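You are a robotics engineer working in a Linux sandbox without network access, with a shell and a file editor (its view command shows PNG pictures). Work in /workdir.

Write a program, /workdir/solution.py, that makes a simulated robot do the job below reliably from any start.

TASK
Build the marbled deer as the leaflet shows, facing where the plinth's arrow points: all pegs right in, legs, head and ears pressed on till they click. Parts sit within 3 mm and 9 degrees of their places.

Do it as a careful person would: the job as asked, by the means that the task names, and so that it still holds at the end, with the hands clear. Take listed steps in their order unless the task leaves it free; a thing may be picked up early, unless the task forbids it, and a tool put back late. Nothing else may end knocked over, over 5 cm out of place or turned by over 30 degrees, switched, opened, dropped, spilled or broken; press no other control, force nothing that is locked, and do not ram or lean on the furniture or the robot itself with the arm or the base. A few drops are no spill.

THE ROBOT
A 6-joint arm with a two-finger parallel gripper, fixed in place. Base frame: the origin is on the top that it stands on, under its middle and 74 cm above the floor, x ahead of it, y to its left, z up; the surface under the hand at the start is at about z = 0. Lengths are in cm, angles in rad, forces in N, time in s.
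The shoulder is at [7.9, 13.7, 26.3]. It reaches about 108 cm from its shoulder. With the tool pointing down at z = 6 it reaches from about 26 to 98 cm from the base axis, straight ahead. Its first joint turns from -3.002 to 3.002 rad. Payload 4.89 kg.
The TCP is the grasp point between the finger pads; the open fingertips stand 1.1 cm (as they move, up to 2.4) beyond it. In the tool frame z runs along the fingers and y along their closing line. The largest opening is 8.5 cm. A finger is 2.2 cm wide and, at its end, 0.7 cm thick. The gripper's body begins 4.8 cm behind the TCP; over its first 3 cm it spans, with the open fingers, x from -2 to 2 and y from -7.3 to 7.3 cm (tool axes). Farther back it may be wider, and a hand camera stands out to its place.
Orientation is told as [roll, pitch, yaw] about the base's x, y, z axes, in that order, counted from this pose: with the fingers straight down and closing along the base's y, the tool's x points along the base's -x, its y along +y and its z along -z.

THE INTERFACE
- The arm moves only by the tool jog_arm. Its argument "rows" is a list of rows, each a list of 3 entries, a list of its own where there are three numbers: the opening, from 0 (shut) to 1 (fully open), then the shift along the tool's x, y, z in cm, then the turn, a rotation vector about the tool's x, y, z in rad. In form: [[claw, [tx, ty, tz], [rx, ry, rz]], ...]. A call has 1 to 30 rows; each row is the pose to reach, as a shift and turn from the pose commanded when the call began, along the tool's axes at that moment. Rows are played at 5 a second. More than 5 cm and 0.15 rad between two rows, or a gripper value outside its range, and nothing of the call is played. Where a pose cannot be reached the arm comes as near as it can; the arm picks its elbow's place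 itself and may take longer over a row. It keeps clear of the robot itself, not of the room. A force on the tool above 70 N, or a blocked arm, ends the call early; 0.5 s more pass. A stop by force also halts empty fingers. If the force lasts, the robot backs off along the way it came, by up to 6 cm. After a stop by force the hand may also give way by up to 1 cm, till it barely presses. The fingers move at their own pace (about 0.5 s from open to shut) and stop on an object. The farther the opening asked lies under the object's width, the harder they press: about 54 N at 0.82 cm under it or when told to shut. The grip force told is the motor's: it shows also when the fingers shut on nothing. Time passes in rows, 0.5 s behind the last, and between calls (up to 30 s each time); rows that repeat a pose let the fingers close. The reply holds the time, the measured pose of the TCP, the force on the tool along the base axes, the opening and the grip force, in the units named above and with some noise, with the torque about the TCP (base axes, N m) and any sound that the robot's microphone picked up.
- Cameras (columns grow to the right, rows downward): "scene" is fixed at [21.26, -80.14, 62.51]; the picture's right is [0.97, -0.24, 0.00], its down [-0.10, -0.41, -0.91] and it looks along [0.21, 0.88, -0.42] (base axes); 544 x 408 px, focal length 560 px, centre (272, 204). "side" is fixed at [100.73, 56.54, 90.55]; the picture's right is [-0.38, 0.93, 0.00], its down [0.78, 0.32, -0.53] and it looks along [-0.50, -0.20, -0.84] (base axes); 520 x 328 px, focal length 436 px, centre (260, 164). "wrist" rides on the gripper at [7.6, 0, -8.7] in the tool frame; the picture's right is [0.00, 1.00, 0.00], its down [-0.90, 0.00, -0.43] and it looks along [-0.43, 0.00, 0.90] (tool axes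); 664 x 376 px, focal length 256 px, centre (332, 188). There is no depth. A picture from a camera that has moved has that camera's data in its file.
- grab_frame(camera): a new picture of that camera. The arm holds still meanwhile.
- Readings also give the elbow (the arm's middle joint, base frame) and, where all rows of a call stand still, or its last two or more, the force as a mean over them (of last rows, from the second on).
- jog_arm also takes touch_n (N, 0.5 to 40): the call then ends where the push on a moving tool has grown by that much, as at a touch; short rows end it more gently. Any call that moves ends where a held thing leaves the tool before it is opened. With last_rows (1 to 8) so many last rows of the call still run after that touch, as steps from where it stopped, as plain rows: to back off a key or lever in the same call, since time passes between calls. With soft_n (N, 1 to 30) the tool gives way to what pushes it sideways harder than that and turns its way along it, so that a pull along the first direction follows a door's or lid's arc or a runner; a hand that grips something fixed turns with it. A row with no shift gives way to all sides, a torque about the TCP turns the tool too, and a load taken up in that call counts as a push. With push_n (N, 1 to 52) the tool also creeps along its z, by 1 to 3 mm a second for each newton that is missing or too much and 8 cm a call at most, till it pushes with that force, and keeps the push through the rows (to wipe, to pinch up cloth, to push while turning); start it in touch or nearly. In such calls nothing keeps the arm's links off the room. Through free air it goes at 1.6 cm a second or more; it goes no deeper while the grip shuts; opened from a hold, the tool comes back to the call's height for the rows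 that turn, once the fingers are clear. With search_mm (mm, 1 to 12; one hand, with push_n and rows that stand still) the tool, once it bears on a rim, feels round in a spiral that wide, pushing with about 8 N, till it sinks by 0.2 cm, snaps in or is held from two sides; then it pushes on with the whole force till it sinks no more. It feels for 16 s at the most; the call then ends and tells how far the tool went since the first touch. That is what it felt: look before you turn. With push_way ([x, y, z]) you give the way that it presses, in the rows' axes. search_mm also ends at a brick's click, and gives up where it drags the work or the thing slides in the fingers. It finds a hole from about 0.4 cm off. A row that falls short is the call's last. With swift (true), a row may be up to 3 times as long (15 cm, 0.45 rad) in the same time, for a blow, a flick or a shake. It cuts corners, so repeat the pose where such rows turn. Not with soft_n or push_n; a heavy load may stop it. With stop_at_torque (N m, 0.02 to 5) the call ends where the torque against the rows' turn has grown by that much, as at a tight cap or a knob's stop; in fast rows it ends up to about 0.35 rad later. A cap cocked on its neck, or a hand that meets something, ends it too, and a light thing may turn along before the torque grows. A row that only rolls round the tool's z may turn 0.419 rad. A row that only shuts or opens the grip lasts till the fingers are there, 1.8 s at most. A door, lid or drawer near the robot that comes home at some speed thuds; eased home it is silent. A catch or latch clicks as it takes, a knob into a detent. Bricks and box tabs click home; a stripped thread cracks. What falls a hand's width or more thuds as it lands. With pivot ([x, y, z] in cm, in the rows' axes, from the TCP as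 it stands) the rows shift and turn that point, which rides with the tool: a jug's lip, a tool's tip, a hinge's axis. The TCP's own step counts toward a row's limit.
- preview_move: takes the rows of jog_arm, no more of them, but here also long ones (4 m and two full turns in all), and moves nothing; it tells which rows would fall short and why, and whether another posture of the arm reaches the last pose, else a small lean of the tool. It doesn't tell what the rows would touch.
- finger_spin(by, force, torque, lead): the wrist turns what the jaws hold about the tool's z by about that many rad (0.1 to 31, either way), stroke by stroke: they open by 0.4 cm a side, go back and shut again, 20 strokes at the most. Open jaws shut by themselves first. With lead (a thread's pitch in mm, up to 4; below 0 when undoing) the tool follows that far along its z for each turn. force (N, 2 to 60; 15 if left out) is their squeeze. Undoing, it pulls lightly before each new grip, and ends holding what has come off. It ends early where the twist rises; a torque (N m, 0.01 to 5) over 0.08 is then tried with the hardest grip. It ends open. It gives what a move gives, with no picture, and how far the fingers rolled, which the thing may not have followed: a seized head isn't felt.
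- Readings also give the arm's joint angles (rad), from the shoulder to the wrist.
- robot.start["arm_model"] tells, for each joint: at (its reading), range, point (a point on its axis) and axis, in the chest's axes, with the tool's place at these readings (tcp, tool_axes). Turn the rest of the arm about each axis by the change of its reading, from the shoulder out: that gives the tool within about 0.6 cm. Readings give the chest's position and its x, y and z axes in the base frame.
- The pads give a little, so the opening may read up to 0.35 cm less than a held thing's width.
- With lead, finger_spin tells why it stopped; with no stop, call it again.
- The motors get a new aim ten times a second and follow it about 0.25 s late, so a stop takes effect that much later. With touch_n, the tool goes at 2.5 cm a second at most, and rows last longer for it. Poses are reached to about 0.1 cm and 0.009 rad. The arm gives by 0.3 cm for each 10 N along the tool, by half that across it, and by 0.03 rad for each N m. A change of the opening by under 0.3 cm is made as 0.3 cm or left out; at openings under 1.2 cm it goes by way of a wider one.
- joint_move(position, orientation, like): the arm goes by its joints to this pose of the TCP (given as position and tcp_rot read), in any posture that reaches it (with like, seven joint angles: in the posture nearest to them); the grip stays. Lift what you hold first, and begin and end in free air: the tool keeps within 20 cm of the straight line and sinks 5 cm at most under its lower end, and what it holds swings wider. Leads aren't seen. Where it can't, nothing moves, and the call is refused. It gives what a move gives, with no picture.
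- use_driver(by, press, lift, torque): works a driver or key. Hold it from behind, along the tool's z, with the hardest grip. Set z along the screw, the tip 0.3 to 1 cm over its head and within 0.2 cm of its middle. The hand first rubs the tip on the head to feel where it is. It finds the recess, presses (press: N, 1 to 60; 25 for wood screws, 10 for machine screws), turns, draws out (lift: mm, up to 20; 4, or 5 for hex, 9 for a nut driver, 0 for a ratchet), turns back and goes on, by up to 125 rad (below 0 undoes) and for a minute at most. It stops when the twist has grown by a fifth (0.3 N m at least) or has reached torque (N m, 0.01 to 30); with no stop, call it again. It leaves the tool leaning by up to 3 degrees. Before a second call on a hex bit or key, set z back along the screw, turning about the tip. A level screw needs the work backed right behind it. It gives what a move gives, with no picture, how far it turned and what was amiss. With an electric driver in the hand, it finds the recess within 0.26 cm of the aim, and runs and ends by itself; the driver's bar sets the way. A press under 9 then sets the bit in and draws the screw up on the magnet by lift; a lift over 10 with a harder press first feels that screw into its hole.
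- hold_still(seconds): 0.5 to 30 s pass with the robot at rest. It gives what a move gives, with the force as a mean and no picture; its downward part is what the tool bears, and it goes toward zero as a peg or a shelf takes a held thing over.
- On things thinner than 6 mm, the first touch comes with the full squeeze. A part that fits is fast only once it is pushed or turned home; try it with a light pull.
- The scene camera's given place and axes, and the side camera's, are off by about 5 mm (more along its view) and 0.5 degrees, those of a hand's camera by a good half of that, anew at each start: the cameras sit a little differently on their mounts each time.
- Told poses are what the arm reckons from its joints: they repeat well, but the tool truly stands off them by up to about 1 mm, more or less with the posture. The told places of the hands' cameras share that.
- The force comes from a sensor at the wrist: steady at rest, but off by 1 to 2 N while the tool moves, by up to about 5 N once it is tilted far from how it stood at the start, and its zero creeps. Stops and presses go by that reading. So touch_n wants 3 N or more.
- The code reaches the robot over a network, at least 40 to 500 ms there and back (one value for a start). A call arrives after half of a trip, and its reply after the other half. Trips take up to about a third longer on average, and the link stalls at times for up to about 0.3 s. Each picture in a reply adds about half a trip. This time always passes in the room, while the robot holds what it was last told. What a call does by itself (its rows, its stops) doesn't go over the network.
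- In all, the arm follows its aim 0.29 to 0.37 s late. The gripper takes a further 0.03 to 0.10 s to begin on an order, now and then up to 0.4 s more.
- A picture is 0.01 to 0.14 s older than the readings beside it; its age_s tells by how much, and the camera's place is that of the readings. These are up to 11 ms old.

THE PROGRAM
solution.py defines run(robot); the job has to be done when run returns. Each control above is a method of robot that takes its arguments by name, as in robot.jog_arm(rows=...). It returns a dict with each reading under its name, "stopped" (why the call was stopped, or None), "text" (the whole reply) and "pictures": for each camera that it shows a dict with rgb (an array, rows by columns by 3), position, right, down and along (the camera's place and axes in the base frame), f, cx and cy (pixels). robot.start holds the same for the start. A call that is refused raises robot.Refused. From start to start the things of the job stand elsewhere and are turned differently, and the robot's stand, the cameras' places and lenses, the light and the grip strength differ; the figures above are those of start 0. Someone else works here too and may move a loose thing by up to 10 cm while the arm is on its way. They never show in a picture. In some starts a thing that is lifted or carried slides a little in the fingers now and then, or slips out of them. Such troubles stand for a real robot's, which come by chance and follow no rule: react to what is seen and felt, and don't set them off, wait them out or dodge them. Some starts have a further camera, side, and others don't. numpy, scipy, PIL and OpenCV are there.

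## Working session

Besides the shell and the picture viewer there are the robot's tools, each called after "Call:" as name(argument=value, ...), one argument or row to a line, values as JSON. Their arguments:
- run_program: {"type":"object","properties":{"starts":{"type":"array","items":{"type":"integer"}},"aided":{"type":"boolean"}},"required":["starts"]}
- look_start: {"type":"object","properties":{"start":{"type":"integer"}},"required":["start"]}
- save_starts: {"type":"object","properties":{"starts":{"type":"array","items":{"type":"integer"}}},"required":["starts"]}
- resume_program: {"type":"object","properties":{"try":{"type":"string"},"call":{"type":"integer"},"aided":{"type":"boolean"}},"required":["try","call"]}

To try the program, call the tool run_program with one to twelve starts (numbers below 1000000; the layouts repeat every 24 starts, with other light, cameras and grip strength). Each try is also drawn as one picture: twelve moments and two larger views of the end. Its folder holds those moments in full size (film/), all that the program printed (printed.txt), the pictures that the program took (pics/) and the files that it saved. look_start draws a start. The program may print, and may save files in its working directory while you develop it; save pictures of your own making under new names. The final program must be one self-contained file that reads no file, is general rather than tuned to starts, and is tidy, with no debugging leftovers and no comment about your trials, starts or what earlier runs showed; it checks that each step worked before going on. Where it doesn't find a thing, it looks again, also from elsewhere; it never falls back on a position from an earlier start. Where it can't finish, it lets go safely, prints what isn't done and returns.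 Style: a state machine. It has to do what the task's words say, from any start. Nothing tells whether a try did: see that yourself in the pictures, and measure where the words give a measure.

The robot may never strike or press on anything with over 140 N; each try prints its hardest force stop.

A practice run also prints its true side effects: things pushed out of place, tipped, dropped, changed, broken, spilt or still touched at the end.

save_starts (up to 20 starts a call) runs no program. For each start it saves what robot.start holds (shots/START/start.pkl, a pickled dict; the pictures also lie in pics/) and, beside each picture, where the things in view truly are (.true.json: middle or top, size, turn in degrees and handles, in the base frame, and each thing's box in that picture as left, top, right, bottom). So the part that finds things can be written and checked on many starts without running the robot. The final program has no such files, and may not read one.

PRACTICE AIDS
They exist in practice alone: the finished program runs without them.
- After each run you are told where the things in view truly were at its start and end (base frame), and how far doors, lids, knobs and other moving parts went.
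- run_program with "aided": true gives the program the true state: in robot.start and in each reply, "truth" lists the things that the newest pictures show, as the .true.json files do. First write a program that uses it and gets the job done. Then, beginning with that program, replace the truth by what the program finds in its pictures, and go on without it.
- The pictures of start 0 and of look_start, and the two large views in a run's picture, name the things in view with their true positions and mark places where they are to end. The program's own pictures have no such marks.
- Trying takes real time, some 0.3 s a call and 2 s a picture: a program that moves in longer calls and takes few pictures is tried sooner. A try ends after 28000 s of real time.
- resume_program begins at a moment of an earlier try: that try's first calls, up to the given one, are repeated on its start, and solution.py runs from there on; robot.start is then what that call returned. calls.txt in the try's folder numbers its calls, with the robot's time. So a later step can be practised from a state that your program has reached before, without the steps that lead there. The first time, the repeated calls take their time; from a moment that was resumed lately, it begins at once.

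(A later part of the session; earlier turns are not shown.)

Call:
run_program(
  starts=[48,50,75,57,69,71],
)

```text
start 48: the program ran to its end; ended at 1538 s after 556 calls; force stops 0; side effects: none; picture: runs/020_start48/film.png
truly, at the start (base frame, cm): deer plinth middle [49.2, 27.8, 1.6], turned 41.0 degrees; deer body middle [34.5, 24.4, 4.6], turned 49.0 degrees; bell collar middle [15.6, 25.5, 0.6], turned -113.0 degrees; deer antler middle [65.0, 50.0, 4.3], turned 29.0 degrees; deer arm middle [61.7, 62.4, 2.7], turned 164.0 degrees; deer antler middle [69.0, 52.2, 4.3], turned -151.0 degrees; deer arm middle [64.6, 70.8, 2.7], turned 123.0 degrees; deer muzzle middle [60.5, 22.3, 1.3], turned -64.0 degrees; deer tail middle [34.0, 39.6, 1.0], turned 163.0 degrees; deer leg middle [41.9, 16.8, 1.6], turned -49.0 degrees; deer leg middle [33.0, 3.1, 1.6], turned -33.0 degrees; deer head middle [26.3, 16.5, 3.4], turned -89.0 degrees; deer ear middle [58.6, 42.4, 1.0], turned 153.0 degrees; deer ear middle [52.3, 72.6, 0.5], turned 86.0 degrees; leaflet middle [28.0, 55.5, 13.3], turned 47.0 degrees
truly, at the end (base frame, cm): deer plinth middle [49.3, 27.7, 1.6], turned 42.0 degrees; deer body middle [49.4, 27.7, 10.6], turned 42.0 degrees; bell collar middle [49.7, 27.3, 13.2], turned 42.0 degrees; deer antler middle [65.0, 50.0, 4.3], turned 29.0 degrees; deer arm middle [52.8, 30.7, 8.9], turned 39.0 degrees; deer antler middle [69.0, 52.2, 4.3], turned -151.0 degrees; deer arm middle [45.9, 24.8, 8.9], turned -139.0 degrees; deer muzzle middle [60.5, 22.3, 1.3], turned -64.0 degrees; deer tail middle [47.2, 30.2, 8.1], turned 41.0 degrees; deer leg middle [51.2, 28.8, 4.5], turned 43.0 degrees; deer leg middle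 [48.1, 26.0, 4.5], turned 40.0 degrees; deer head middle [49.4, 27.8, 17.0], turned 42.0 degrees; deer ear middle [58.6, 42.4, 1.0], turned 153.0 degrees; deer ear middle [52.6, 30.8, 21.1], turned 43.0 degrees; parts block middle [68.6, 48.2, 1.2], turned 29.0 degrees; leaflet middle [28.0, 55.5, 13.3], turned 47.0 degrees
right ear: the right ear can be neither grasped nor pushed as it lies
right ear: the right ear can be neither grasped nor pushed as it lies
right ear: the right ear can be neither grasped nor pushed as it lies
right ear: the right ear can be neither grasped nor pushed as it lies
right ear: the right ear can be neither grasped nor pushed as it lies
right ear: the right ear can be neither grasped nor pushed as it lies
right ear: the right ear can be neither grasped nor pushed as it lies
Not done: right ear, left antler, right antler, muzzle

start 50: the program ran to its end; ended at 2382 s after 737 calls; force stops 0; side effects: none; picture: runs/020_start50/film.png
truly, at the start (base frame, cm): deer plinth middle [5.6, 55.0, 1.6], turned 90.0 degrees; deer body middle [27.0, 44.8, 4.6], turned -55.0 degrees; bell collar middle [0.6, 40.5, 0.6], turned -52.0 degrees; deer antler middle [0.4, 79.2, 4.3], turned 61.0 degrees; deer arm middle [1.2, 96.6, 2.7], turned -21.0 degrees; deer antler middle [2.6, 83.1, 4.3], turned -119.0 degrees; deer arm middle [21.6, 67.5, 2.7], turned 83.0 degrees; deer muzzle middle [17.5, 57.6, 1.3], turned 128.0 degrees; deer tail middle [-15.9, 80.5, 1.0], turned -42.0 degrees; deer leg middle [18.4, 50.3, 2.9], turned 90.0 degrees; deer leg middle [11.2, 39.3, 1.6], turned 125.0 degrees; deer head middle [5.3, 27.8, 3.4], turned -145.0 degrees; deer ear middle [3.8, 77.6, 0.9], turned -171.0 degrees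; deer ear middle [3.0, 90.3, 0.6], turned -75.0 degrees; leaflet middle [-22.3, 46.1, 13.3], turned 93.0 degrees
truly, at the end (base frame, cm): deer plinth middle [5.6, 55.1, 1.6], turned 91.0 degrees; deer body middle [26.2, 44.1, 4.6], turned 89.0 degrees; bell collar middle [26.6, 44.0, 7.2], turned 89.0 degrees; deer antler middle [0.4, 79.2, 4.3], turned 61.0 degrees; deer arm middle [26.1, 39.5, 2.9], turned -91.0 degrees; deer antler middle [2.6, 83.1, 4.3], turned -119.0 degrees; deer arm middle [26.3, 48.6, 2.9], turned 86.0 degrees; deer muzzle middle [17.5, 57.6, 1.3], turned 128.0 degrees; deer tail middle [22.8, 44.2, 2.1], turned 89.0 degrees; deer leg middle [6.1, 57.2, 4.5], turned 91.0 degrees; deer leg middle [6.1, 53.0, 4.5], turned 92.0 degrees; deer head middle [26.1, 44.1, 11.5], turned 89.0 degrees; deer ear middle [3.8, 77.6, 0.9], turned -171.0 degrees; deer ear middle [3.0, 90.3, 0.6], turned -75.0 degrees; leaflet middle [-22.3, 46.1, 13.3], turned 93.0 degrees
head: the part slipped out of the fingers
head: the head can't be made out where it was
head: the deer is not as it should be
head: the head is not in sight
head: the head is not in sight
head: the head is not in sight
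head: the head is not in sight
Not done: head, left ear, right ear, left antler, right antler, muzzle

start 75: the program ran to its end; ended at 3015 s after 1299 calls; force stops 0; side effects: none; picture: runs/020_start75/film.png
truly, at the start (base frame, cm): deer plinth middle [17.9, 54.7, 1.6], turned 73.0 degrees; deer body middle [20.0, 30.5, 4.6], turned -86.0 degrees; bell collar middle [7.6, 42.3, 0.6], turned 92.0 degrees; deer antler middle [9.0, 78.8, 4.3], turned 84.0 degrees; deer arm middle [5.0, 63.5, 2.7], turned -69.0 degrees; deer antler middle [9.5, 83.4, 4.3], turned -96.0 degrees; deer arm middle [26.6, 76.7, 2.7], turned -119.0 degrees; deer muzzle middle [-8.6, 79.4, 1.3], turned -81.0 degrees; deer tail middle [39.4, 61.9, 1.0], turned 59.0 degrees; deer leg middle [31.9, 53.8, 1.6], turned -127.0 degrees; deer leg middle [39.5, 44.1, 1.6], turned -25.0 degrees; deer head middle [7.3, 31.2, 3.4], turned 115.0 degrees; deer ear middle [5.8, 74.5, 0.5], turned -149.0 degrees; deer ear middle [-0.4, 88.0, 0.5], turned 132.0 degrees; parts block middle [12.5, 80.8, 1.2], turned 84.0 degrees; leaflet middle [-14.0, 51.7, 13.3], turned 92.0 degrees
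truly, at the end (base frame, cm): deer plinth middle [17.9, 54.7, 1.6], turned 73.0 degrees; deer body middle [18.0, 54.7, 10.6], turned 73.0 degrees; bell collar middle [18.4, 54.6, 13.2], turned 73.0 degrees; deer antler middle [18.6, 56.7, 22.6], turned 73.0 degrees; deer arm middle [19.1, 59.2, 8.9], turned 76.0 degrees; deer antler middle [17.5, 52.8, 22.6], turned -107.0 degrees; deer arm middle [16.5, 50.4, 8.9], turned -109.0 degrees; deer muzzle middle [49.0, 50.6, 1.3], turned 73.0 degrees; deer tail middle [14.8, 55.8, 8.1], turned 73.0 degrees; deer leg middle [19.0, 56.6, 4.5], turned 75.0 degrees; deer leg middle [17.8, 52.6, 4.5], turned 73.0 degrees; deer head middle [17.9, 54.8, 16.9], turned 73.0 degrees; deer ear middle [16.8, 50.7, 21.2], turned 73.0 degrees; deer ear middle [19.3, 58.8, 21.2], turned 69.0 degrees
right arm: the part slipped out of the fingers
right arm: the part slipped out of the fingers
head: the head is no longer where it was
right ear: the right ear can't be made out where it was
right ear: the fingers met something on their way round the right ear
right ear: the fingers met something on their way round the right ear
right ear: the part slipped out of the fingers
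left antler: the antler can't be made out in the fingers
muzzle: the part slipped out of the fingers
muzzle: the deer is not as it should be
muzzle: the muzzle is not in its place
muzzle: the muzzle can't be made out where it was
muzzle: the deer is not as it should be
muzzle: the part slipped out of the fingers
muzzle: the deer is not as it should be
Not done: muzzle

start 57: the program ran to its end; ended at 2840 s after 1087 calls; force stops 0; side effects: none; picture: runs/020_start57/film.png
truly, at the start (base frame, cm): deer plinth middle [23.7, 50.3, 1.6], turned -61.0 degrees; deer body middle [16.7, 33.7, 4.6], turned 153.0 degrees; bell collar middle [32.1, 29.4, 0.6], turned 93.0 degrees; deer antler middle [13.1, 70.2, 4.3], turned 90.0 degrees; deer arm middle [7.5, 82.4, 2.7], turned -63.0 degrees; deer antler middle [13.1, 74.8, 4.3], turned -90.0 degrees; deer arm middle [19.9, 93.5, 2.7], turned -77.0 degrees; deer muzzle middle [27.5, 68.2, 1.3], turned -170.0 degrees; deer tail middle [34.6, 75.1, 1.0], turned 112.0 degrees; deer leg middle [27.0, 35.9, 2.9], turned 95.0 degrees; deer leg middle [39.8, 47.3, 1.6], turned -65.0 degrees; deer head middle [17.6, 19.9, 3.4], turned 60.0 degrees; deer ear middle [9.9, 61.3, 0.7], turned -113.0 degrees; deer ear middle [10.4, 90.6, 0.5], turned -163.0 degrees; leaflet middle [-5.2, 53.6, 13.3], turned 90.0 degrees; parts block middle [16.4, 72.5, 1.2], turned 90.0 degrees
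truly, at the end (base frame, cm): deer plinth middle [23.7, 50.3, 1.6], turned -61.0 degrees; deer body middle [23.6, 50.3, 10.6], turned -61.0 degrees; bell collar middle [23.3, 50.1, 13.2], turned -61.0 degrees; deer antler middle [24.7, 48.7, 22.6], turned -63.0 degrees; deer arm middle [25.9, 46.3, 8.9], turned -62.0 degrees; deer antler middle [22.8, 52.1, 22.6], turned 119.0 degrees; deer arm middle [21.5, 54.2, 8.9], turned 119.0 degrees; deer muzzle middle [39.7, 64.1, 1.3], turned -61.0 degrees; deer tail middle [26.6, 51.9, 8.1], turned -61.0 degrees; deer leg middle [24.3, 48.2, 4.5], turned -62.0 degrees; deer leg middle [22.3, 51.9, 4.5], turned -63.0 degrees; deer head middle [23.7, 50.4, 16.9], turned -61.0 degrees; deer ear middle [21.7, 54.1, 21.1], turned -58.0 degrees; deer ear middle [25.8, 46.7, 21.2], turned -61.0 degrees; parts block middle [16.4, 72.5, 1.2], turned 90.0 degrees
right ear: the part slipped out of the fingers
left antler: the antler can't be made out in the fingers
muzzle: the deer is not as it should be
muzzle: the deer is not as it should be
muzzle: the deer is not as it should be
muzzle: the deer is not as it should be
muzzle: the deer is not as it should be
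muzzle: the deer is not as it should be
muzzle: the deer is not as it should be
Not done: muzzle

start 69: the program ran to its end; ended at 1597 s after 576 calls; force stops 0; side effects: none; picture: runs/020_start69/film.png
truly, at the start (base frame, cm): deer plinth middle [13.5, 61.7, 1.6], turned -95.0 degrees; deer body middle [10.7, 46.8, 4.6], turned -2.0 degrees; bell collar middle [27.2, 35.3, 0.6], turned 29.0 degrees; deer antler middle [15.9, 82.8, 4.3], turned 88.0 degrees; deer arm middle [19.9, 82.0, 3.1], turned 171.0 degrees; deer antler middle [16.1, 87.3, 4.3], turned -92.0 degrees; deer arm middle [8.6, 81.9, 2.7], turned 9.0 degrees; deer muzzle middle [34.8, 68.6, 1.3], turned 172.0 degrees; deer tail middle [35.2, 84.7, 1.0], turned 170.0 degrees; deer leg middle [26.2, 52.9, 1.6], turned 152.0 degrees; deer leg middle [40.7, 46.7, 1.6], turned -55.0 degrees; deer head middle [13.5, 31.2, 3.4], turned 154.0 degrees; deer ear middle [15.5, 74.9, 3.0], turned 88.0 degrees; deer ear middle [9.4, 76.0, 0.5], turned -70.0 degrees
truly, at the end (base frame, cm): deer plinth middle [13.5, 61.8, 1.6], turned -95.0 degrees; deer body middle [13.5, 61.8, 10.6], turned -95.0 degrees; bell collar middle [13.1, 61.8, 13.2], turned -95.0 degrees; deer antler middle [15.9, 82.8, 4.3], turned 88.0 degrees; deer arm middle [14.0, 66.3, 8.9], turned 84.0 degrees; deer antler middle [16.1, 87.3, 4.3], turned -92.0 degrees; deer arm middle [13.3, 57.4, 8.9], turned -94.0 degrees; deer muzzle middle [34.8, 68.6, 1.3], turned 172.0 degrees; deer tail middle [16.8, 61.5, 8.1], turned -96.0 degrees; deer leg middle [12.8, 59.7, 4.5], turned -96.0 degrees; deer leg middle [13.2, 63.9, 4.5], turned -96.0 degrees; deer head middle [13.6, 61.8, 16.9],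 turned -95.0 degrees; deer ear middle [15.5, 74.9, 3.0], turned 88.0 degrees; deer ear middle [5.6, 61.7, 0.5], turned 127.0 degrees; leaflet middle [-5.4, 60.0, 13.3], turned 90.0 degrees
left ear: the part slipped out of the fingers
left ear: the left ear can be neither grasped nor pushed as it lies
left ear: the left ear can be neither grasped nor pushed as it lies
left ear: the left ear can be neither grasped nor pushed as it lies
left ear: the left ear can be neither grasped nor pushed as it lies
left ear: the left ear can be neither grasped nor pushed as it lies
left ear: the left ear can be neither grasped nor pushed as it lies
Not done: left ear, right ear, left antler, right antler, muzzle

start 71: the program ran to its end; ended at 2118 s after 809 calls; force stops 0; side effects: none; picture: runs/020_start71/film.png
truly, at the start (base frame, cm): deer plinth middle [14.8, 59.3, 1.6], turned 94.0 degrees; deer body middle [7.0, 44.4, 4.6], turned 158.0 degrees; bell collar middle [39.9, 41.8, 0.6], turned -11.0 degrees; deer antler middle [13.5, 84.5, 4.3], turned 76.0 degrees; deer arm middle [18.1, 47.1, 2.7], turned -72.0 degrees; deer antler middle [14.6, 88.9, 4.3], turned -104.0 degrees; deer arm middle [30.6, 89.1, 1.0], turned 84.0 degrees; deer muzzle middle [34.5, 75.3, 1.3], turned -119.0 degrees; deer tail middle [-8.4, 94.2, 1.0], turned 151.0 degrees; deer leg middle [29.6, 63.3, 1.6], turned -91.0 degrees; deer leg middle [25.6, 41.9, 1.6], turned -35.0 degrees; deer head middle [16.5, 25.5, 3.4], turned -81.0 degrees; deer ear middle [3.4, 56.9, 0.5], turned -160.0 degrees; deer ear middle [5.2, 89.9, 0.5], turned -40.0 degrees
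truly, at the end (base frame, cm): deer plinth middle [14.8, 59.3, 1.6], turned 94.0 degrees; deer body middle [39.6, 41.8, 4.6], turned 92.0 degrees; bell collar middle [40.0, 41.8, 7.2], turned 92.0 degrees; deer antler middle [13.5, 84.5, 4.3], turned 76.0 degrees; deer arm middle [39.2, 46.6, 2.9], turned 95.0 degrees; deer antler middle [14.6, 88.9, 4.3], turned -104.0 degrees; deer arm middle [39.7, 37.2, 2.9], turned -88.0 degrees; deer muzzle middle [34.5, 75.3, 1.3], turned -119.0 degrees; deer tail middle [36.3, 41.7, 2.1], turned 92.0 degrees; deer leg middle [15.2, 61.5, 4.5], turned 94.0 degrees; deer leg middle [15.5, 57.3, 4.5], turned 91.0 degrees; deer head middle [39.5, 41.8, 11.6], turned 92.0 degrees; deer ear middle [3.4, 56.9, 0.5], turned -160.0 degrees; deer ear middle [5.2, 89.9, 0.5], turned -40.0 degrees; leaflet middle [-12.9, 50.2, 13.3], turned 88.0 degrees
head: the deer is not as it should be
head: the head is not in sight
head: the head is not in sight
head: the head is not in sight
head: the head is not in sight
head: a move was cut short: out of reach
head: the head is not in sight
head: there is no way up
Not done: head, left ear, right ear, left antler, right antler, muzzle
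```

```bash
cd /workdir; wc -l dev/src/*.py; ls runs | tail -12
```

```text
   204 dev/src/a_geometry.py
   132 dev/src/b_parts.py
   188 dev/src/c_edges.py
    78 dev/src/d_fit.py
   240 dev/src/e_arm.py
   125 dev/src/f_hand.py
   223 dev/src/g_grasps.py
   233 dev/src/h_recognise.py
    12 dev/src/head.py
   112 dev/src/i_survey.py
   123 dev/src/j_table.py
   250 dev/src/k_scout.py
   430 dev/src/l_builder.py
  2350 total
016_start1
017_start38
017_start45
018_start49
018_start51
019_start49
020_start48
020_start50
020_start57
020_start69
020_start71
020_start75
```

```bash
cd /workdir; cat dev/src/l_builder.py
```

```text
# ---------------------------------------------------------------- the builder

IN_HAND = np.array([0.1, 0.03, 0.1, 0.04, 0.1, 0.08])
SLID_IN_HAND = np.array([0.4, 0.05, 0.4, 0.12, 0.3, 0.15])
ARM_ERROR = np.array([0.08, 0.08, 0.06, 0.003, 0.003, 0.004])
PLAY_IN_FIT = np.array([0.06, 0.06, 0.05, 0.015, 0.015, 0.03])
LOOSE_IN_FIT = np.array([0.3, 0.3, 0.3, 0.1, 0.1, 0.1])
ARM_GIVE = 0.015
MOST_TROUBLES, MOST_GRIPS = 12, 12


class Builder(Scout):
    """The state machine: each state does one thing, checks it, and returns the next state."""

    def __init__(self, robot):
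        super().__init__(robot)
        self.ready = self.engaged = False
        self.step = self.part = self.grasp = self.seat = self.stop = self.focus = None
        self.options, self.views, self.failed, self.unsure = [], [], [], set()
        self.troubles, self.grips, self.presses = Counter(), Counter(), Counter()
        self.aims = self.reviews = self.clicks_at_grip = 0

    def run(self, state):
        while state is not None:
            try:
                state = state()
            except Exception as trouble:
                name = self.step.name if self.step else "survey"
                print(f"{name}: {trouble}")
                log("TROUBLE", state.__name__, trouble if isinstance(trouble, Trouble) else _tb.format_exc()[-600:])
                self.troubles[name] += 1
                state = None if state == self.finish else self.recover if self.troubles[name] < MOST_TROUBLES else self.finish
        left = [step.name for step in STEPS if step.name not in self.table.built or step.name in self.unsure]
        print("Not done: " + ", ".join(left) if left else "The deer is built.")

    # ------------------------------------------------------------ states

    def survey(self):
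        table = self.table
        views = self.find_fixtures()
        around = self.calibrate(21, [])
        self.focus = table.plinth[:3, 3]
        self.search(views + around, self.focus, 0.45)
        if table.missing(0):
            self.look_again(self.focus, 0.3)
        self.wary = False
        self.calibrate(16, around)
        self.ready = True
        return self.choose

    def choose(self):
        """Takes up the next step of the leaflet, and the part that is to go in."""
        table = self.table
        step = next((step for step in STEPS if step.name not in table.built), None)
        if step is None:
            return self.review
        keep(self, step.name)
        if step is not self.step:
            self.step, self.failed = step, []
            log("=====", step.name, round(_time.time() - _STATE['t0']))
        if self.grips[step.name] >= MOST_GRIPS:
            return self.finish
        parts = [part for part in table.like(step.kind) if part.kind == step.kind or part.score < 1 or self.troubles[step.name] % 3 == 2]
        if not parts:
            raise Trouble(f"the {step.kind} is not in sight")
        parts.sort(key=lambda part: (part.kind != step.kind, part.snags, np.linalg.norm(part.place - table.plinth[:3, 3])))
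        self.part = parts[0]
        return self.examine

    def examine(self):
        self.focus = self.part.place
        self.views = self.inspect(self.part)
        return self.plan if self.part.kind == self.step.kind else self.choose

    def plan(self):
        """Finds a grasp that takes the part straight to its seat, or else to a place to take it anew."""
        part, step, table = self.part, self.step, self.table
        solids, level = table.solids(part), underside(part.kind, part.pose)
        for spare in (False, True):
            options = [grasp._replace(cost=grasp.cost + 2 * sum(alike(grasp, other) for other in self.failed))
                       for grasp in grasps(part.kind) if spare or grasp.cost < SPARE]
            to_pick = pick_costs(options, shifted(part.pose, -Z * level * (level < 0.25)), solids)
            to_seat = seat_costs(options, table.seat(step), step, solids)
            self.options, self.stop = ranked(options, own_costs(options) + to_pick + to_seat), None
            direct = self.options[0].cost if self.options else np.inf
            if direct < 5 + part.stopovers:
                return self.pick
        cost, pose, firsts = stopover(part, options, to_pick, to_seat, table.free_spots(part), solids)
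        log("stopover", direct, cost, pose is not None and pose[2].round(2))
        if cost + 2 * part.stopovers < direct:
            self.options, self.stop = firsts, pose
        return self.pick if self.options and (len(self.failed) < 3 or direct < 4) else self.nudge

    def nudge(self):
        """Pushes a part that can't be grasped as it lies to where there is more room."""
        hand, part, table = self.hand, self.part, self.table
        self.grips[self.step.name] += 1
        part.snags += 1
        for pose, shift in itertools.islice(shoves(part, table.solids(part), table.plinth[:3, 3]), 6):
            if self.travel(pose @ frame(-Z * 4), SHOVE_WIDTH):
                break
        else:
            raise Trouble(f"the {part.kind} can be neither grasped nor pushed as it lies")
        log("nudge", shift, lean(pose))
        hand.settle(pose @ frame(-Z * 4))
        self.engaged, start = True, pose[:3, 3]
        if not hand.feel((pose - hand.aim)[:3, 3], 5, 0.25) or apart(hand.pose, pose)[0] < 0.3:
            hand.feel(shift, 8, 0.4)
            part.pose = shifted(part.pose, unit(shift) * max((hand.pose[:3, 3] - start) @ unit(shift) - 1.0, 0))
            hand.move(shifted(hand.aim, -0.3 * unit(shift)))
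        self.withdraw()
        part.score, self.failed = 0.0, []
        return self.examine

    def pick(self):
        hand = self.hand
        self.part.snags += 1
        self.grip(self.part, self.options, self.table.solids(self.part))
        self.table.things.remove(self.part)
        hand.move(shifted(hand.aim, Z * 3), 0.5)
        self.views = [self.look()]
        self.find_in_hand(self.views)
        self.aims = 0
        return self.aim if self.stop is None else self.set_down

    def set_down(self):
        hand, part = self.hand, self.part
        self.carry_to(shifted(self.stop @ inverse(self.held.pose), Z * 2.5))
        self.find_in_hand([self.look()])
        hand.settle(shifted(self.stop @ inverse(self.held.pose), Z * 0.5))
        hand.feel(-Z * 0.7, 3.5, 0.06)
        part.pose, part.score, part.snags, part.stopovers = hand.pose @ self.held.pose, 0.0, 0, part.stopovers + 1
        self.table.things.append(part)
        self.let_go()
        self.failed = []
        return self.examine

    def aim(self):
        """Brings the part before its seat, and measures the part and the seat from there."""
        hand, step, table = self.hand, self.step, self.table
        self.seat = table.seat(step)
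        self.carry_to(self.hand_at(step.depth + 2.0))
        views = []
        before = hand.aim
        for pose in self.seat_viewpoints():
            hand.go(straight(hand.aim, before) + straight(before, pose))
            views.append(self.look())
        self.find_in_hand(views[-1:])
        self.find_seat(views)
        hand.go(straight(hand.aim, before) + straight(before, self.hand_at(step.depth + 2.0)))
        hand.settle(self.hand_at(step.depth + 0.5))
        views.append(self.look())
        self.find_in_hand(views[-1:])
        self.find_seat(views)
        if clearance(self.hand_at(0), hand_balls(hand.width), table.solids())[0] < -0.25:
            raise Trouble(f"the {step.kind} sits so in the fingers that they would be in the way")
        return self.insert

    def insert(self):
        hand, step = self.hand, self.step
        hand.settle(self.hand_at(step.depth + 0.3))
        if not self.slide_in():
            self.aims += 1
            hand.move(shifted(hand.aim, self.way() * (self.short_of() - step.depth - 2.0)), 0.3)
            if self.aims < 3:
                return self.aim
            raise Trouble(f"the {step.name} does not go in")
        self.unsure.add(step.name)
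        self.table.built[step.name] = self.table.built[step.onto] @ step.seat
        return self.push_home

    def push_home(self):
        """Presses a part that clicks until it does, and lets go."""
        hand, step = self.hand, self.step
        before = self.clicks_at_grip
        for force in (20, 30, 38, 45, 52) if step.clicks else ():
            if hand.clicks == before:
                hand.push(self.way(), force, 12)
                log("push", force, self.short_of())
        if hand.clicks > before or not step.clicks:
            self.unsure.discard(step.name)
        self.let_go()
        return self.check

    def check(self):
        """Measures how the part sits."""
        step, table = self.step, self.table
        place, views = carry(table.seat(step), SHAPES[step.kind].middle), [self.look()]
        screens = table.surroundings() + table.deer_solids(step.name)
        for slant in (0.5, 0.6, 0.3):
            views.append(self.look_at(place, 14 + SHAPES[step.kind].radius, views, slant, screens))
            result = self.measure(step, views)
            if result.score > SURE and self.sits_well(step, result):
                break
        return self.settle_up(step, result) or self.choose

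    def press(self):
        """Takes hold of a part that is not right in, and pushes it home."""
        step, table = self.step, self.table
        self.presses[step.name] += 1
        self.seat = table.seat(step)
        part, solids = Thing(step.kind, table.plinth @ table.built[step.name]), table.surroundings() + table.deer_solids(step.name)
        options = grasps(step.kind)
        costs = own_costs(options) + sum(seat_costs(options, pose, step, solids, False) for pose in (part.pose, self.seat))
        self.grip(part, ranked(options, costs), solids)
        self.slide_in()
        return self.push_home

    def review(self):
        """Looks at the deer from all sides, and goes back to any part that has shifted."""
        table, views = self.table, []
        self.reviews += 1
        for side in np.arange(4) * np.pi / 2 + np.pi / 4:
            towards = table.plinth[:3, :3] @ turn(Z * side) @ unit([1, 0, -0.6])
            with contextlib.suppress(NoWay):
                views.append(self.look_at(carry(table.plinth, 13 * Z), 25, views, 0.7, table.surroundings(), towards))
        for step in STEPS:
            if self.reviews < 4 and not step.clicks and all(other.onto != step.name for other in STEPS):
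                result = self.measure(step, views)
                state = self.settle_up(step, result) if result.seen > 60 else None
                if state:
                    self.step = step
                    return state
        return self.finish

    def recover(self):
        """Frees the hand after a trouble, and finds out how things lie now."""
        hand, table = self.hand, self.table
        if not self.ready:
            table.things = []
            return self.survey
        if self.grasp is not None:
            self.failed.append(self.grasp)
        if self.held is not None and hand.holds and self.step.name not in table.built:
            self.lay_aside()
        if self.held is not None:
            self.focus = hand.pose[:3, 3]
        if self.grasp is not None:
            self.let_go()
        if self.engaged:
            self.withdraw()
        self.look_again(self.focus, 0.45 if self.troubles[self.step.name] < 3 else 0.3)
        return self.check if self.step.name in table.built and self.step.name in self.unsure else self.choose

    def finish(self):
        """Leaves the hand empty, open and clear."""
        if self.held is not None and self.hand.holds:
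            with contextlib.suppress(Trouble):
                self.lay_aside()
        if self.grasp is not None:
            self.let_go()
        self.rise(38)

    # ------------------------------------------------------------ holding a part

    def grip(self, part, options, screens):
        """Closes the fingers on a part, with the first of these grasps that the hand can get to."""
        hand = self.hand
        self.grips[self.step.name] += 1
        for grasp in options[:12]:
            opening = min(grasp.width + PICK_PLAY, FULL_WIDTH)
            if self.travel(part.pose @ grasp.hand @ frame(-Z * 4), opening):
                break
        else:
            raise NoWay(f"there is no way to the {part.kind}")
        log("grasp", round(grasp.cost, 1), "width", grasp.width, "line", grasp.hand[:3, 1].round(1), "along", grasp.hand[:3, 2].round(1), "lean", lean(hand.aim))
        view = self.look()
        result = fit(part.shape, part.pose, [view], [0.1, 0.1, 0.02, 0.01, 0.01, 0.02], NEAR, screens)
        log("before grip", result.score, result.seen, twist(part.pose, result.pose)[:3])
        snap("pregrasp", [(view, part.shape, result.pose, screens)])
        if result.score < 0.4 and result.seen > 20:
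            raise Trouble(f"the {part.kind} is no longer where it was")
        part.pose = result.pose
        goal = part.pose @ grasp.hand
        hand.settle(goal @ frame(-Z * 4))
        self.grasp = grasp
        low = tip_height(goal, grasp.width) < 0.25
        goal = shifted(goal, Z * (0.25 - tip_height(goal, grasp.width)) * low)
        if hand.feel((goal - hand.aim)[:3, 3], 6, 0.25) and apart(hand.pose, goal)[0] > 0.2:
            raise Trouble(f"the fingers met something on their way round the {part.kind}")
        if low:
            hand.touch_down(grasp.width)
        self.clicks_at_grip = hand.clicks
        hand.set_opening(grasp.width - 1.0, gently=True)
        log("gripped", hand.width - grasp.width)
        if not -0.45 < hand.width - grasp.width < 0.25:
            raise Trouble(f"the fingers did not close on the {part.kind} as they should")
        inside = inverse(hand.pose) @ part.pose
        self.held = Thing(part.kind, shifted(inside, -Y * carry(inside, grasp.centre)[1]))

    def find_in_hand(self, views):
        """Measures how the part sits in the fingers, where it may have slid."""
        held, pivot = self.held, self.grasp.centre
        deer = self.table.deer([name for name in self.table.built if name != self.step.name]).moved(self.table.plinth)
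        views = [view.bare.behind(deer.moved(inverse(view.holder)).solids) for view in views]
        if not self.hand.holds:
            raise Trouble(f"the {held.kind} is no longer in the fingers")
        best = fit(held.shape, held.pose, views, IN_HAND, NEAR + FINE, pivot=pivot)
        if best.score < 0.88:
            moves = [frame(way * by) for way in (X, Z) for by in (-0.5, 0, 0.5)][1:] + [frame(axes=Y * by) for by in (-0.3, 0.3)]
            slid = max((fit(held.shape, move @ held.pose, views[-1:], SLID_IN_HAND, WIDE, pivot=pivot) for move in moves), key=lambda other: other.score)
            way = np.linalg.norm(carry(slid.pose, pivot) - carry(best.pose, pivot))
            best = slid if slid.score > best.score + (0.04 if best.score < 0.6 else min(0.06 + 0.3 * way, 0.16)) else best
        log("in hand", best.score, twist(frame(carry(held.pose, pivot)), frame(carry(best.pose, pivot), best.pose[:3, :3] @ held.pose[:3, :3].T)))
        snap("inhand", [(views[-1], held.shape, best.pose)])
        if best.score < DOUBTFUL:
            raise Trouble(f"the {held.kind} can't be made out in the fingers")
        held.pose = best.pose

    def carry_to(self, pose):
        if not self.travel(pose):
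            raise NoWay(f"there is no way to carry the {self.held.kind}")

    def lay_aside(self):
        """Lowers what the fingers hold onto a free place on the table."""
        hand = self.hand
        height = 2.5 + 2 * self.held.shape.radius
        poses = [upright(frame(spot, turn(Z * yaw) @ hand.aim[:3, :3]), height) for spot in self.table.free_spots() for yaw in (0, 1.6, -1.6)]
        if not any(self.travel(pose) for pose in poses):
            raise NoWay(f"there is no place to lay the {self.held.kind} aside")
        hand.feel(Z * (tip_reach(hand.width) + 0.2 - height), 4, 0.2)

    def let_go(self):
        hand = self.hand
        hand.set_opening(max(min(self.grasp.width + RELEASE_PLAY, FULL_WIDTH), hand.opening), gently=True)
        self.held = self.grasp = None
        self.withdraw()

    def withdraw(self):
        self.engaged = False
        self.hand.move(self.hand.aim @ frame(-Z * 4), 0.6)

    # ------------------------------------------------------------ fitting a part

    def way(self):
        return self.seat[:3, :3] @ self.step.way

    def hand_at(self, out):
        """The hand's pose with the held part so far out from its seat."""
        return shifted(self.seat, -self.way() * out) @ inverse(self.held.pose)

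    def short_of(self):
        """How far the held part still is from its seat."""
        return (self.hand_at(0) - self.hand.pose)[:3, 3] @ self.way()

    def seat_viewpoints(self):
        """Two poses a little to the sides of the hand's, from which the most shows of the deer round the seat."""
        table, here, view = self.table, self.hand.aim, self.views[-1]
        sides = [sign * here[:3, axis] for axis in (0, 1) for sign in (-1, 1)]
        poses = [shifted(here, side * far + Z * up) for side in sides for far in (3, 5.5) for up in (0.5, 3)]
        gaps = [clearance(straight(here, pose, 1.0), self.balls(), table.solids()).min() for pose in poses]
        poses = [pose for pose, gap in zip(poses, gaps) if gap > min(0.6, max(gaps) - 0.1)]
        middle, shown = carry(inverse(table.plinth) @ self.seat, self.held.shape.middle), []
        for pose in poses:
            edges = outline(table.deer(), table.plinth, view.moved(pose @ inverse(view.holder)), table.surroundings())
            shown.append(np.exp(-np.linalg.norm(edges.points - middle, axis=1) / 3).sum() + 1)
        first = poses[np.argmax(shown)]
        return first, poses[np.argmax([count * apart(pose, first)[0] for pose, count in zip(poses, shown)])]

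    def find_deer(self, views, without=None, screens=()):
        """The plinth's pose as the arm reckons it in these views."""
        table = self.table
        shape = table.deer([name for name in table.built if name != without])
        return fit(shape, table.plinth, views, ARM_ERROR, NEAR, table.surroundings() + list(screens), pivot=shape.middle)

    def find_seat(self, views):
        table, step = self.table, self.step
        whole = self.find_deer(views)
        log("deer", whole.score, whole.seen, twist(table.plinth, whole.pose))
        if whole.score < DOUBTFUL:
            raise Trouble("the deer is not as it should be")
        onto = whole.pose @ table.built[step.onto]
        if step.onto != "plinth":
            others = table.deer([name for name in table.built if name != step.onto]).moved(whole.pose).solids
            onto = fit(SHAPES[KINDS[step.onto]], onto, views, PLAY_IN_FIT, FINE, table.surroundings() + others).pose
        snap("seat", [(v, SHAPES[KINDS[step.onto]], onto, table.deer_solids(step.onto)) for v in views[-1:]])
        self.seat = onto @ step.seat

    def slide_in(self):
        """Feels the held part into its seat, or to where it is about to click; returns whether it got there."""
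        hand, step, way = self.hand, self.step, self.way()
        free, near = hand.rest(), 0.35 if step.clicks else 0.12
        for force in (4, 6, 8, 10, None, 12):
            if force is None and self.short_of() > step.depth - 0.4:
                hand.push(way, 20 if step.clicks else 9, 3, search_mm=3)
            elif force is not None:
                hand.feel(way * max((self.hand_at(-0.25) - hand.aim)[:3, 3] @ way, 0.1), force, 0.08)
            felt = hand.rest() - free
            log("touch", force, self.short_of(), felt @ self.seat[:3, :3])
            if self.short_of() < near or hand.clicks > self.clicks_at_grip:
                return True
            hand.move(shifted(hand.aim, np.clip(ARM_GIVE * (felt - way * (felt @ way)), -0.1, 0.1)))
        return self.short_of() < step.depth / 2

    def measure(self, step, views):
        """How a built part sits: its pose in the plinth's axes."""
        table, shape = self.table, SHAPES[step.kind]
        whole = self.find_deer(views, step.name, shape.moved(table.seat(step)).solids)
        seat = whole.pose @ table.built[step.onto] @ step.seat
        screens = table.surroundings() + table.deer([name for name in table.built if name != step.name]).moved(whole.pose).solids
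        best = fit(shape, seat, views, LOOSE_IN_FIT, NEAR + FINE, screens)
        for out in (0.5, 1.0, 1.5) if best.score < SURE else ():
            other = fit(shape, seat @ frame(-step.way * out), views, 2 * LOOSE_IN_FIT, WIDE, screens)
            best = other if other.score > best.score + 0.1 else best
        log("CHECK", step.name, best.score, best.seen, twist(seat, best.pose), "deer", whole.score)
        snap("check", [(v, shape, best.pose, screens) for v in views[-2:]])
        return best._replace(pose=inverse(whole.pose) @ best.pose)

    def sits_well(self, step, result):
        middle = frame(SHAPES[step.kind].middle)
        off = twist(self.table.built[step.onto] @ step.seat @ middle, result.pose @ middle)
        return -off[:3] @ step.way < 0.2 or step.clicks and step.name not in self.unsure

    def settle_up(self, step, result):
        """Notes how a part was found to sit; returns the state that puts it right, if it needs that."""
        table = self.table
        if result.score < DOUBTFUL - 0.1 and (step.name in self.unsure or not step.clicks):
            del table.built[step.name]
            self.step, self.focus = step, table.plinth[:3, 3]
            raise Trouble(f"the {step.name} is not in its place")
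        if result.score > DOUBTFUL:
            table.built[step.name] = result.pose
        if not self.sits_well(step, result):
            self.unsure.add(step.name)
        return self.press if step.name in self.unsure and self.presses[step.name] < 3 else None


def run(robot):
    builder = Builder(robot)
    builder.run(builder.survey)
```

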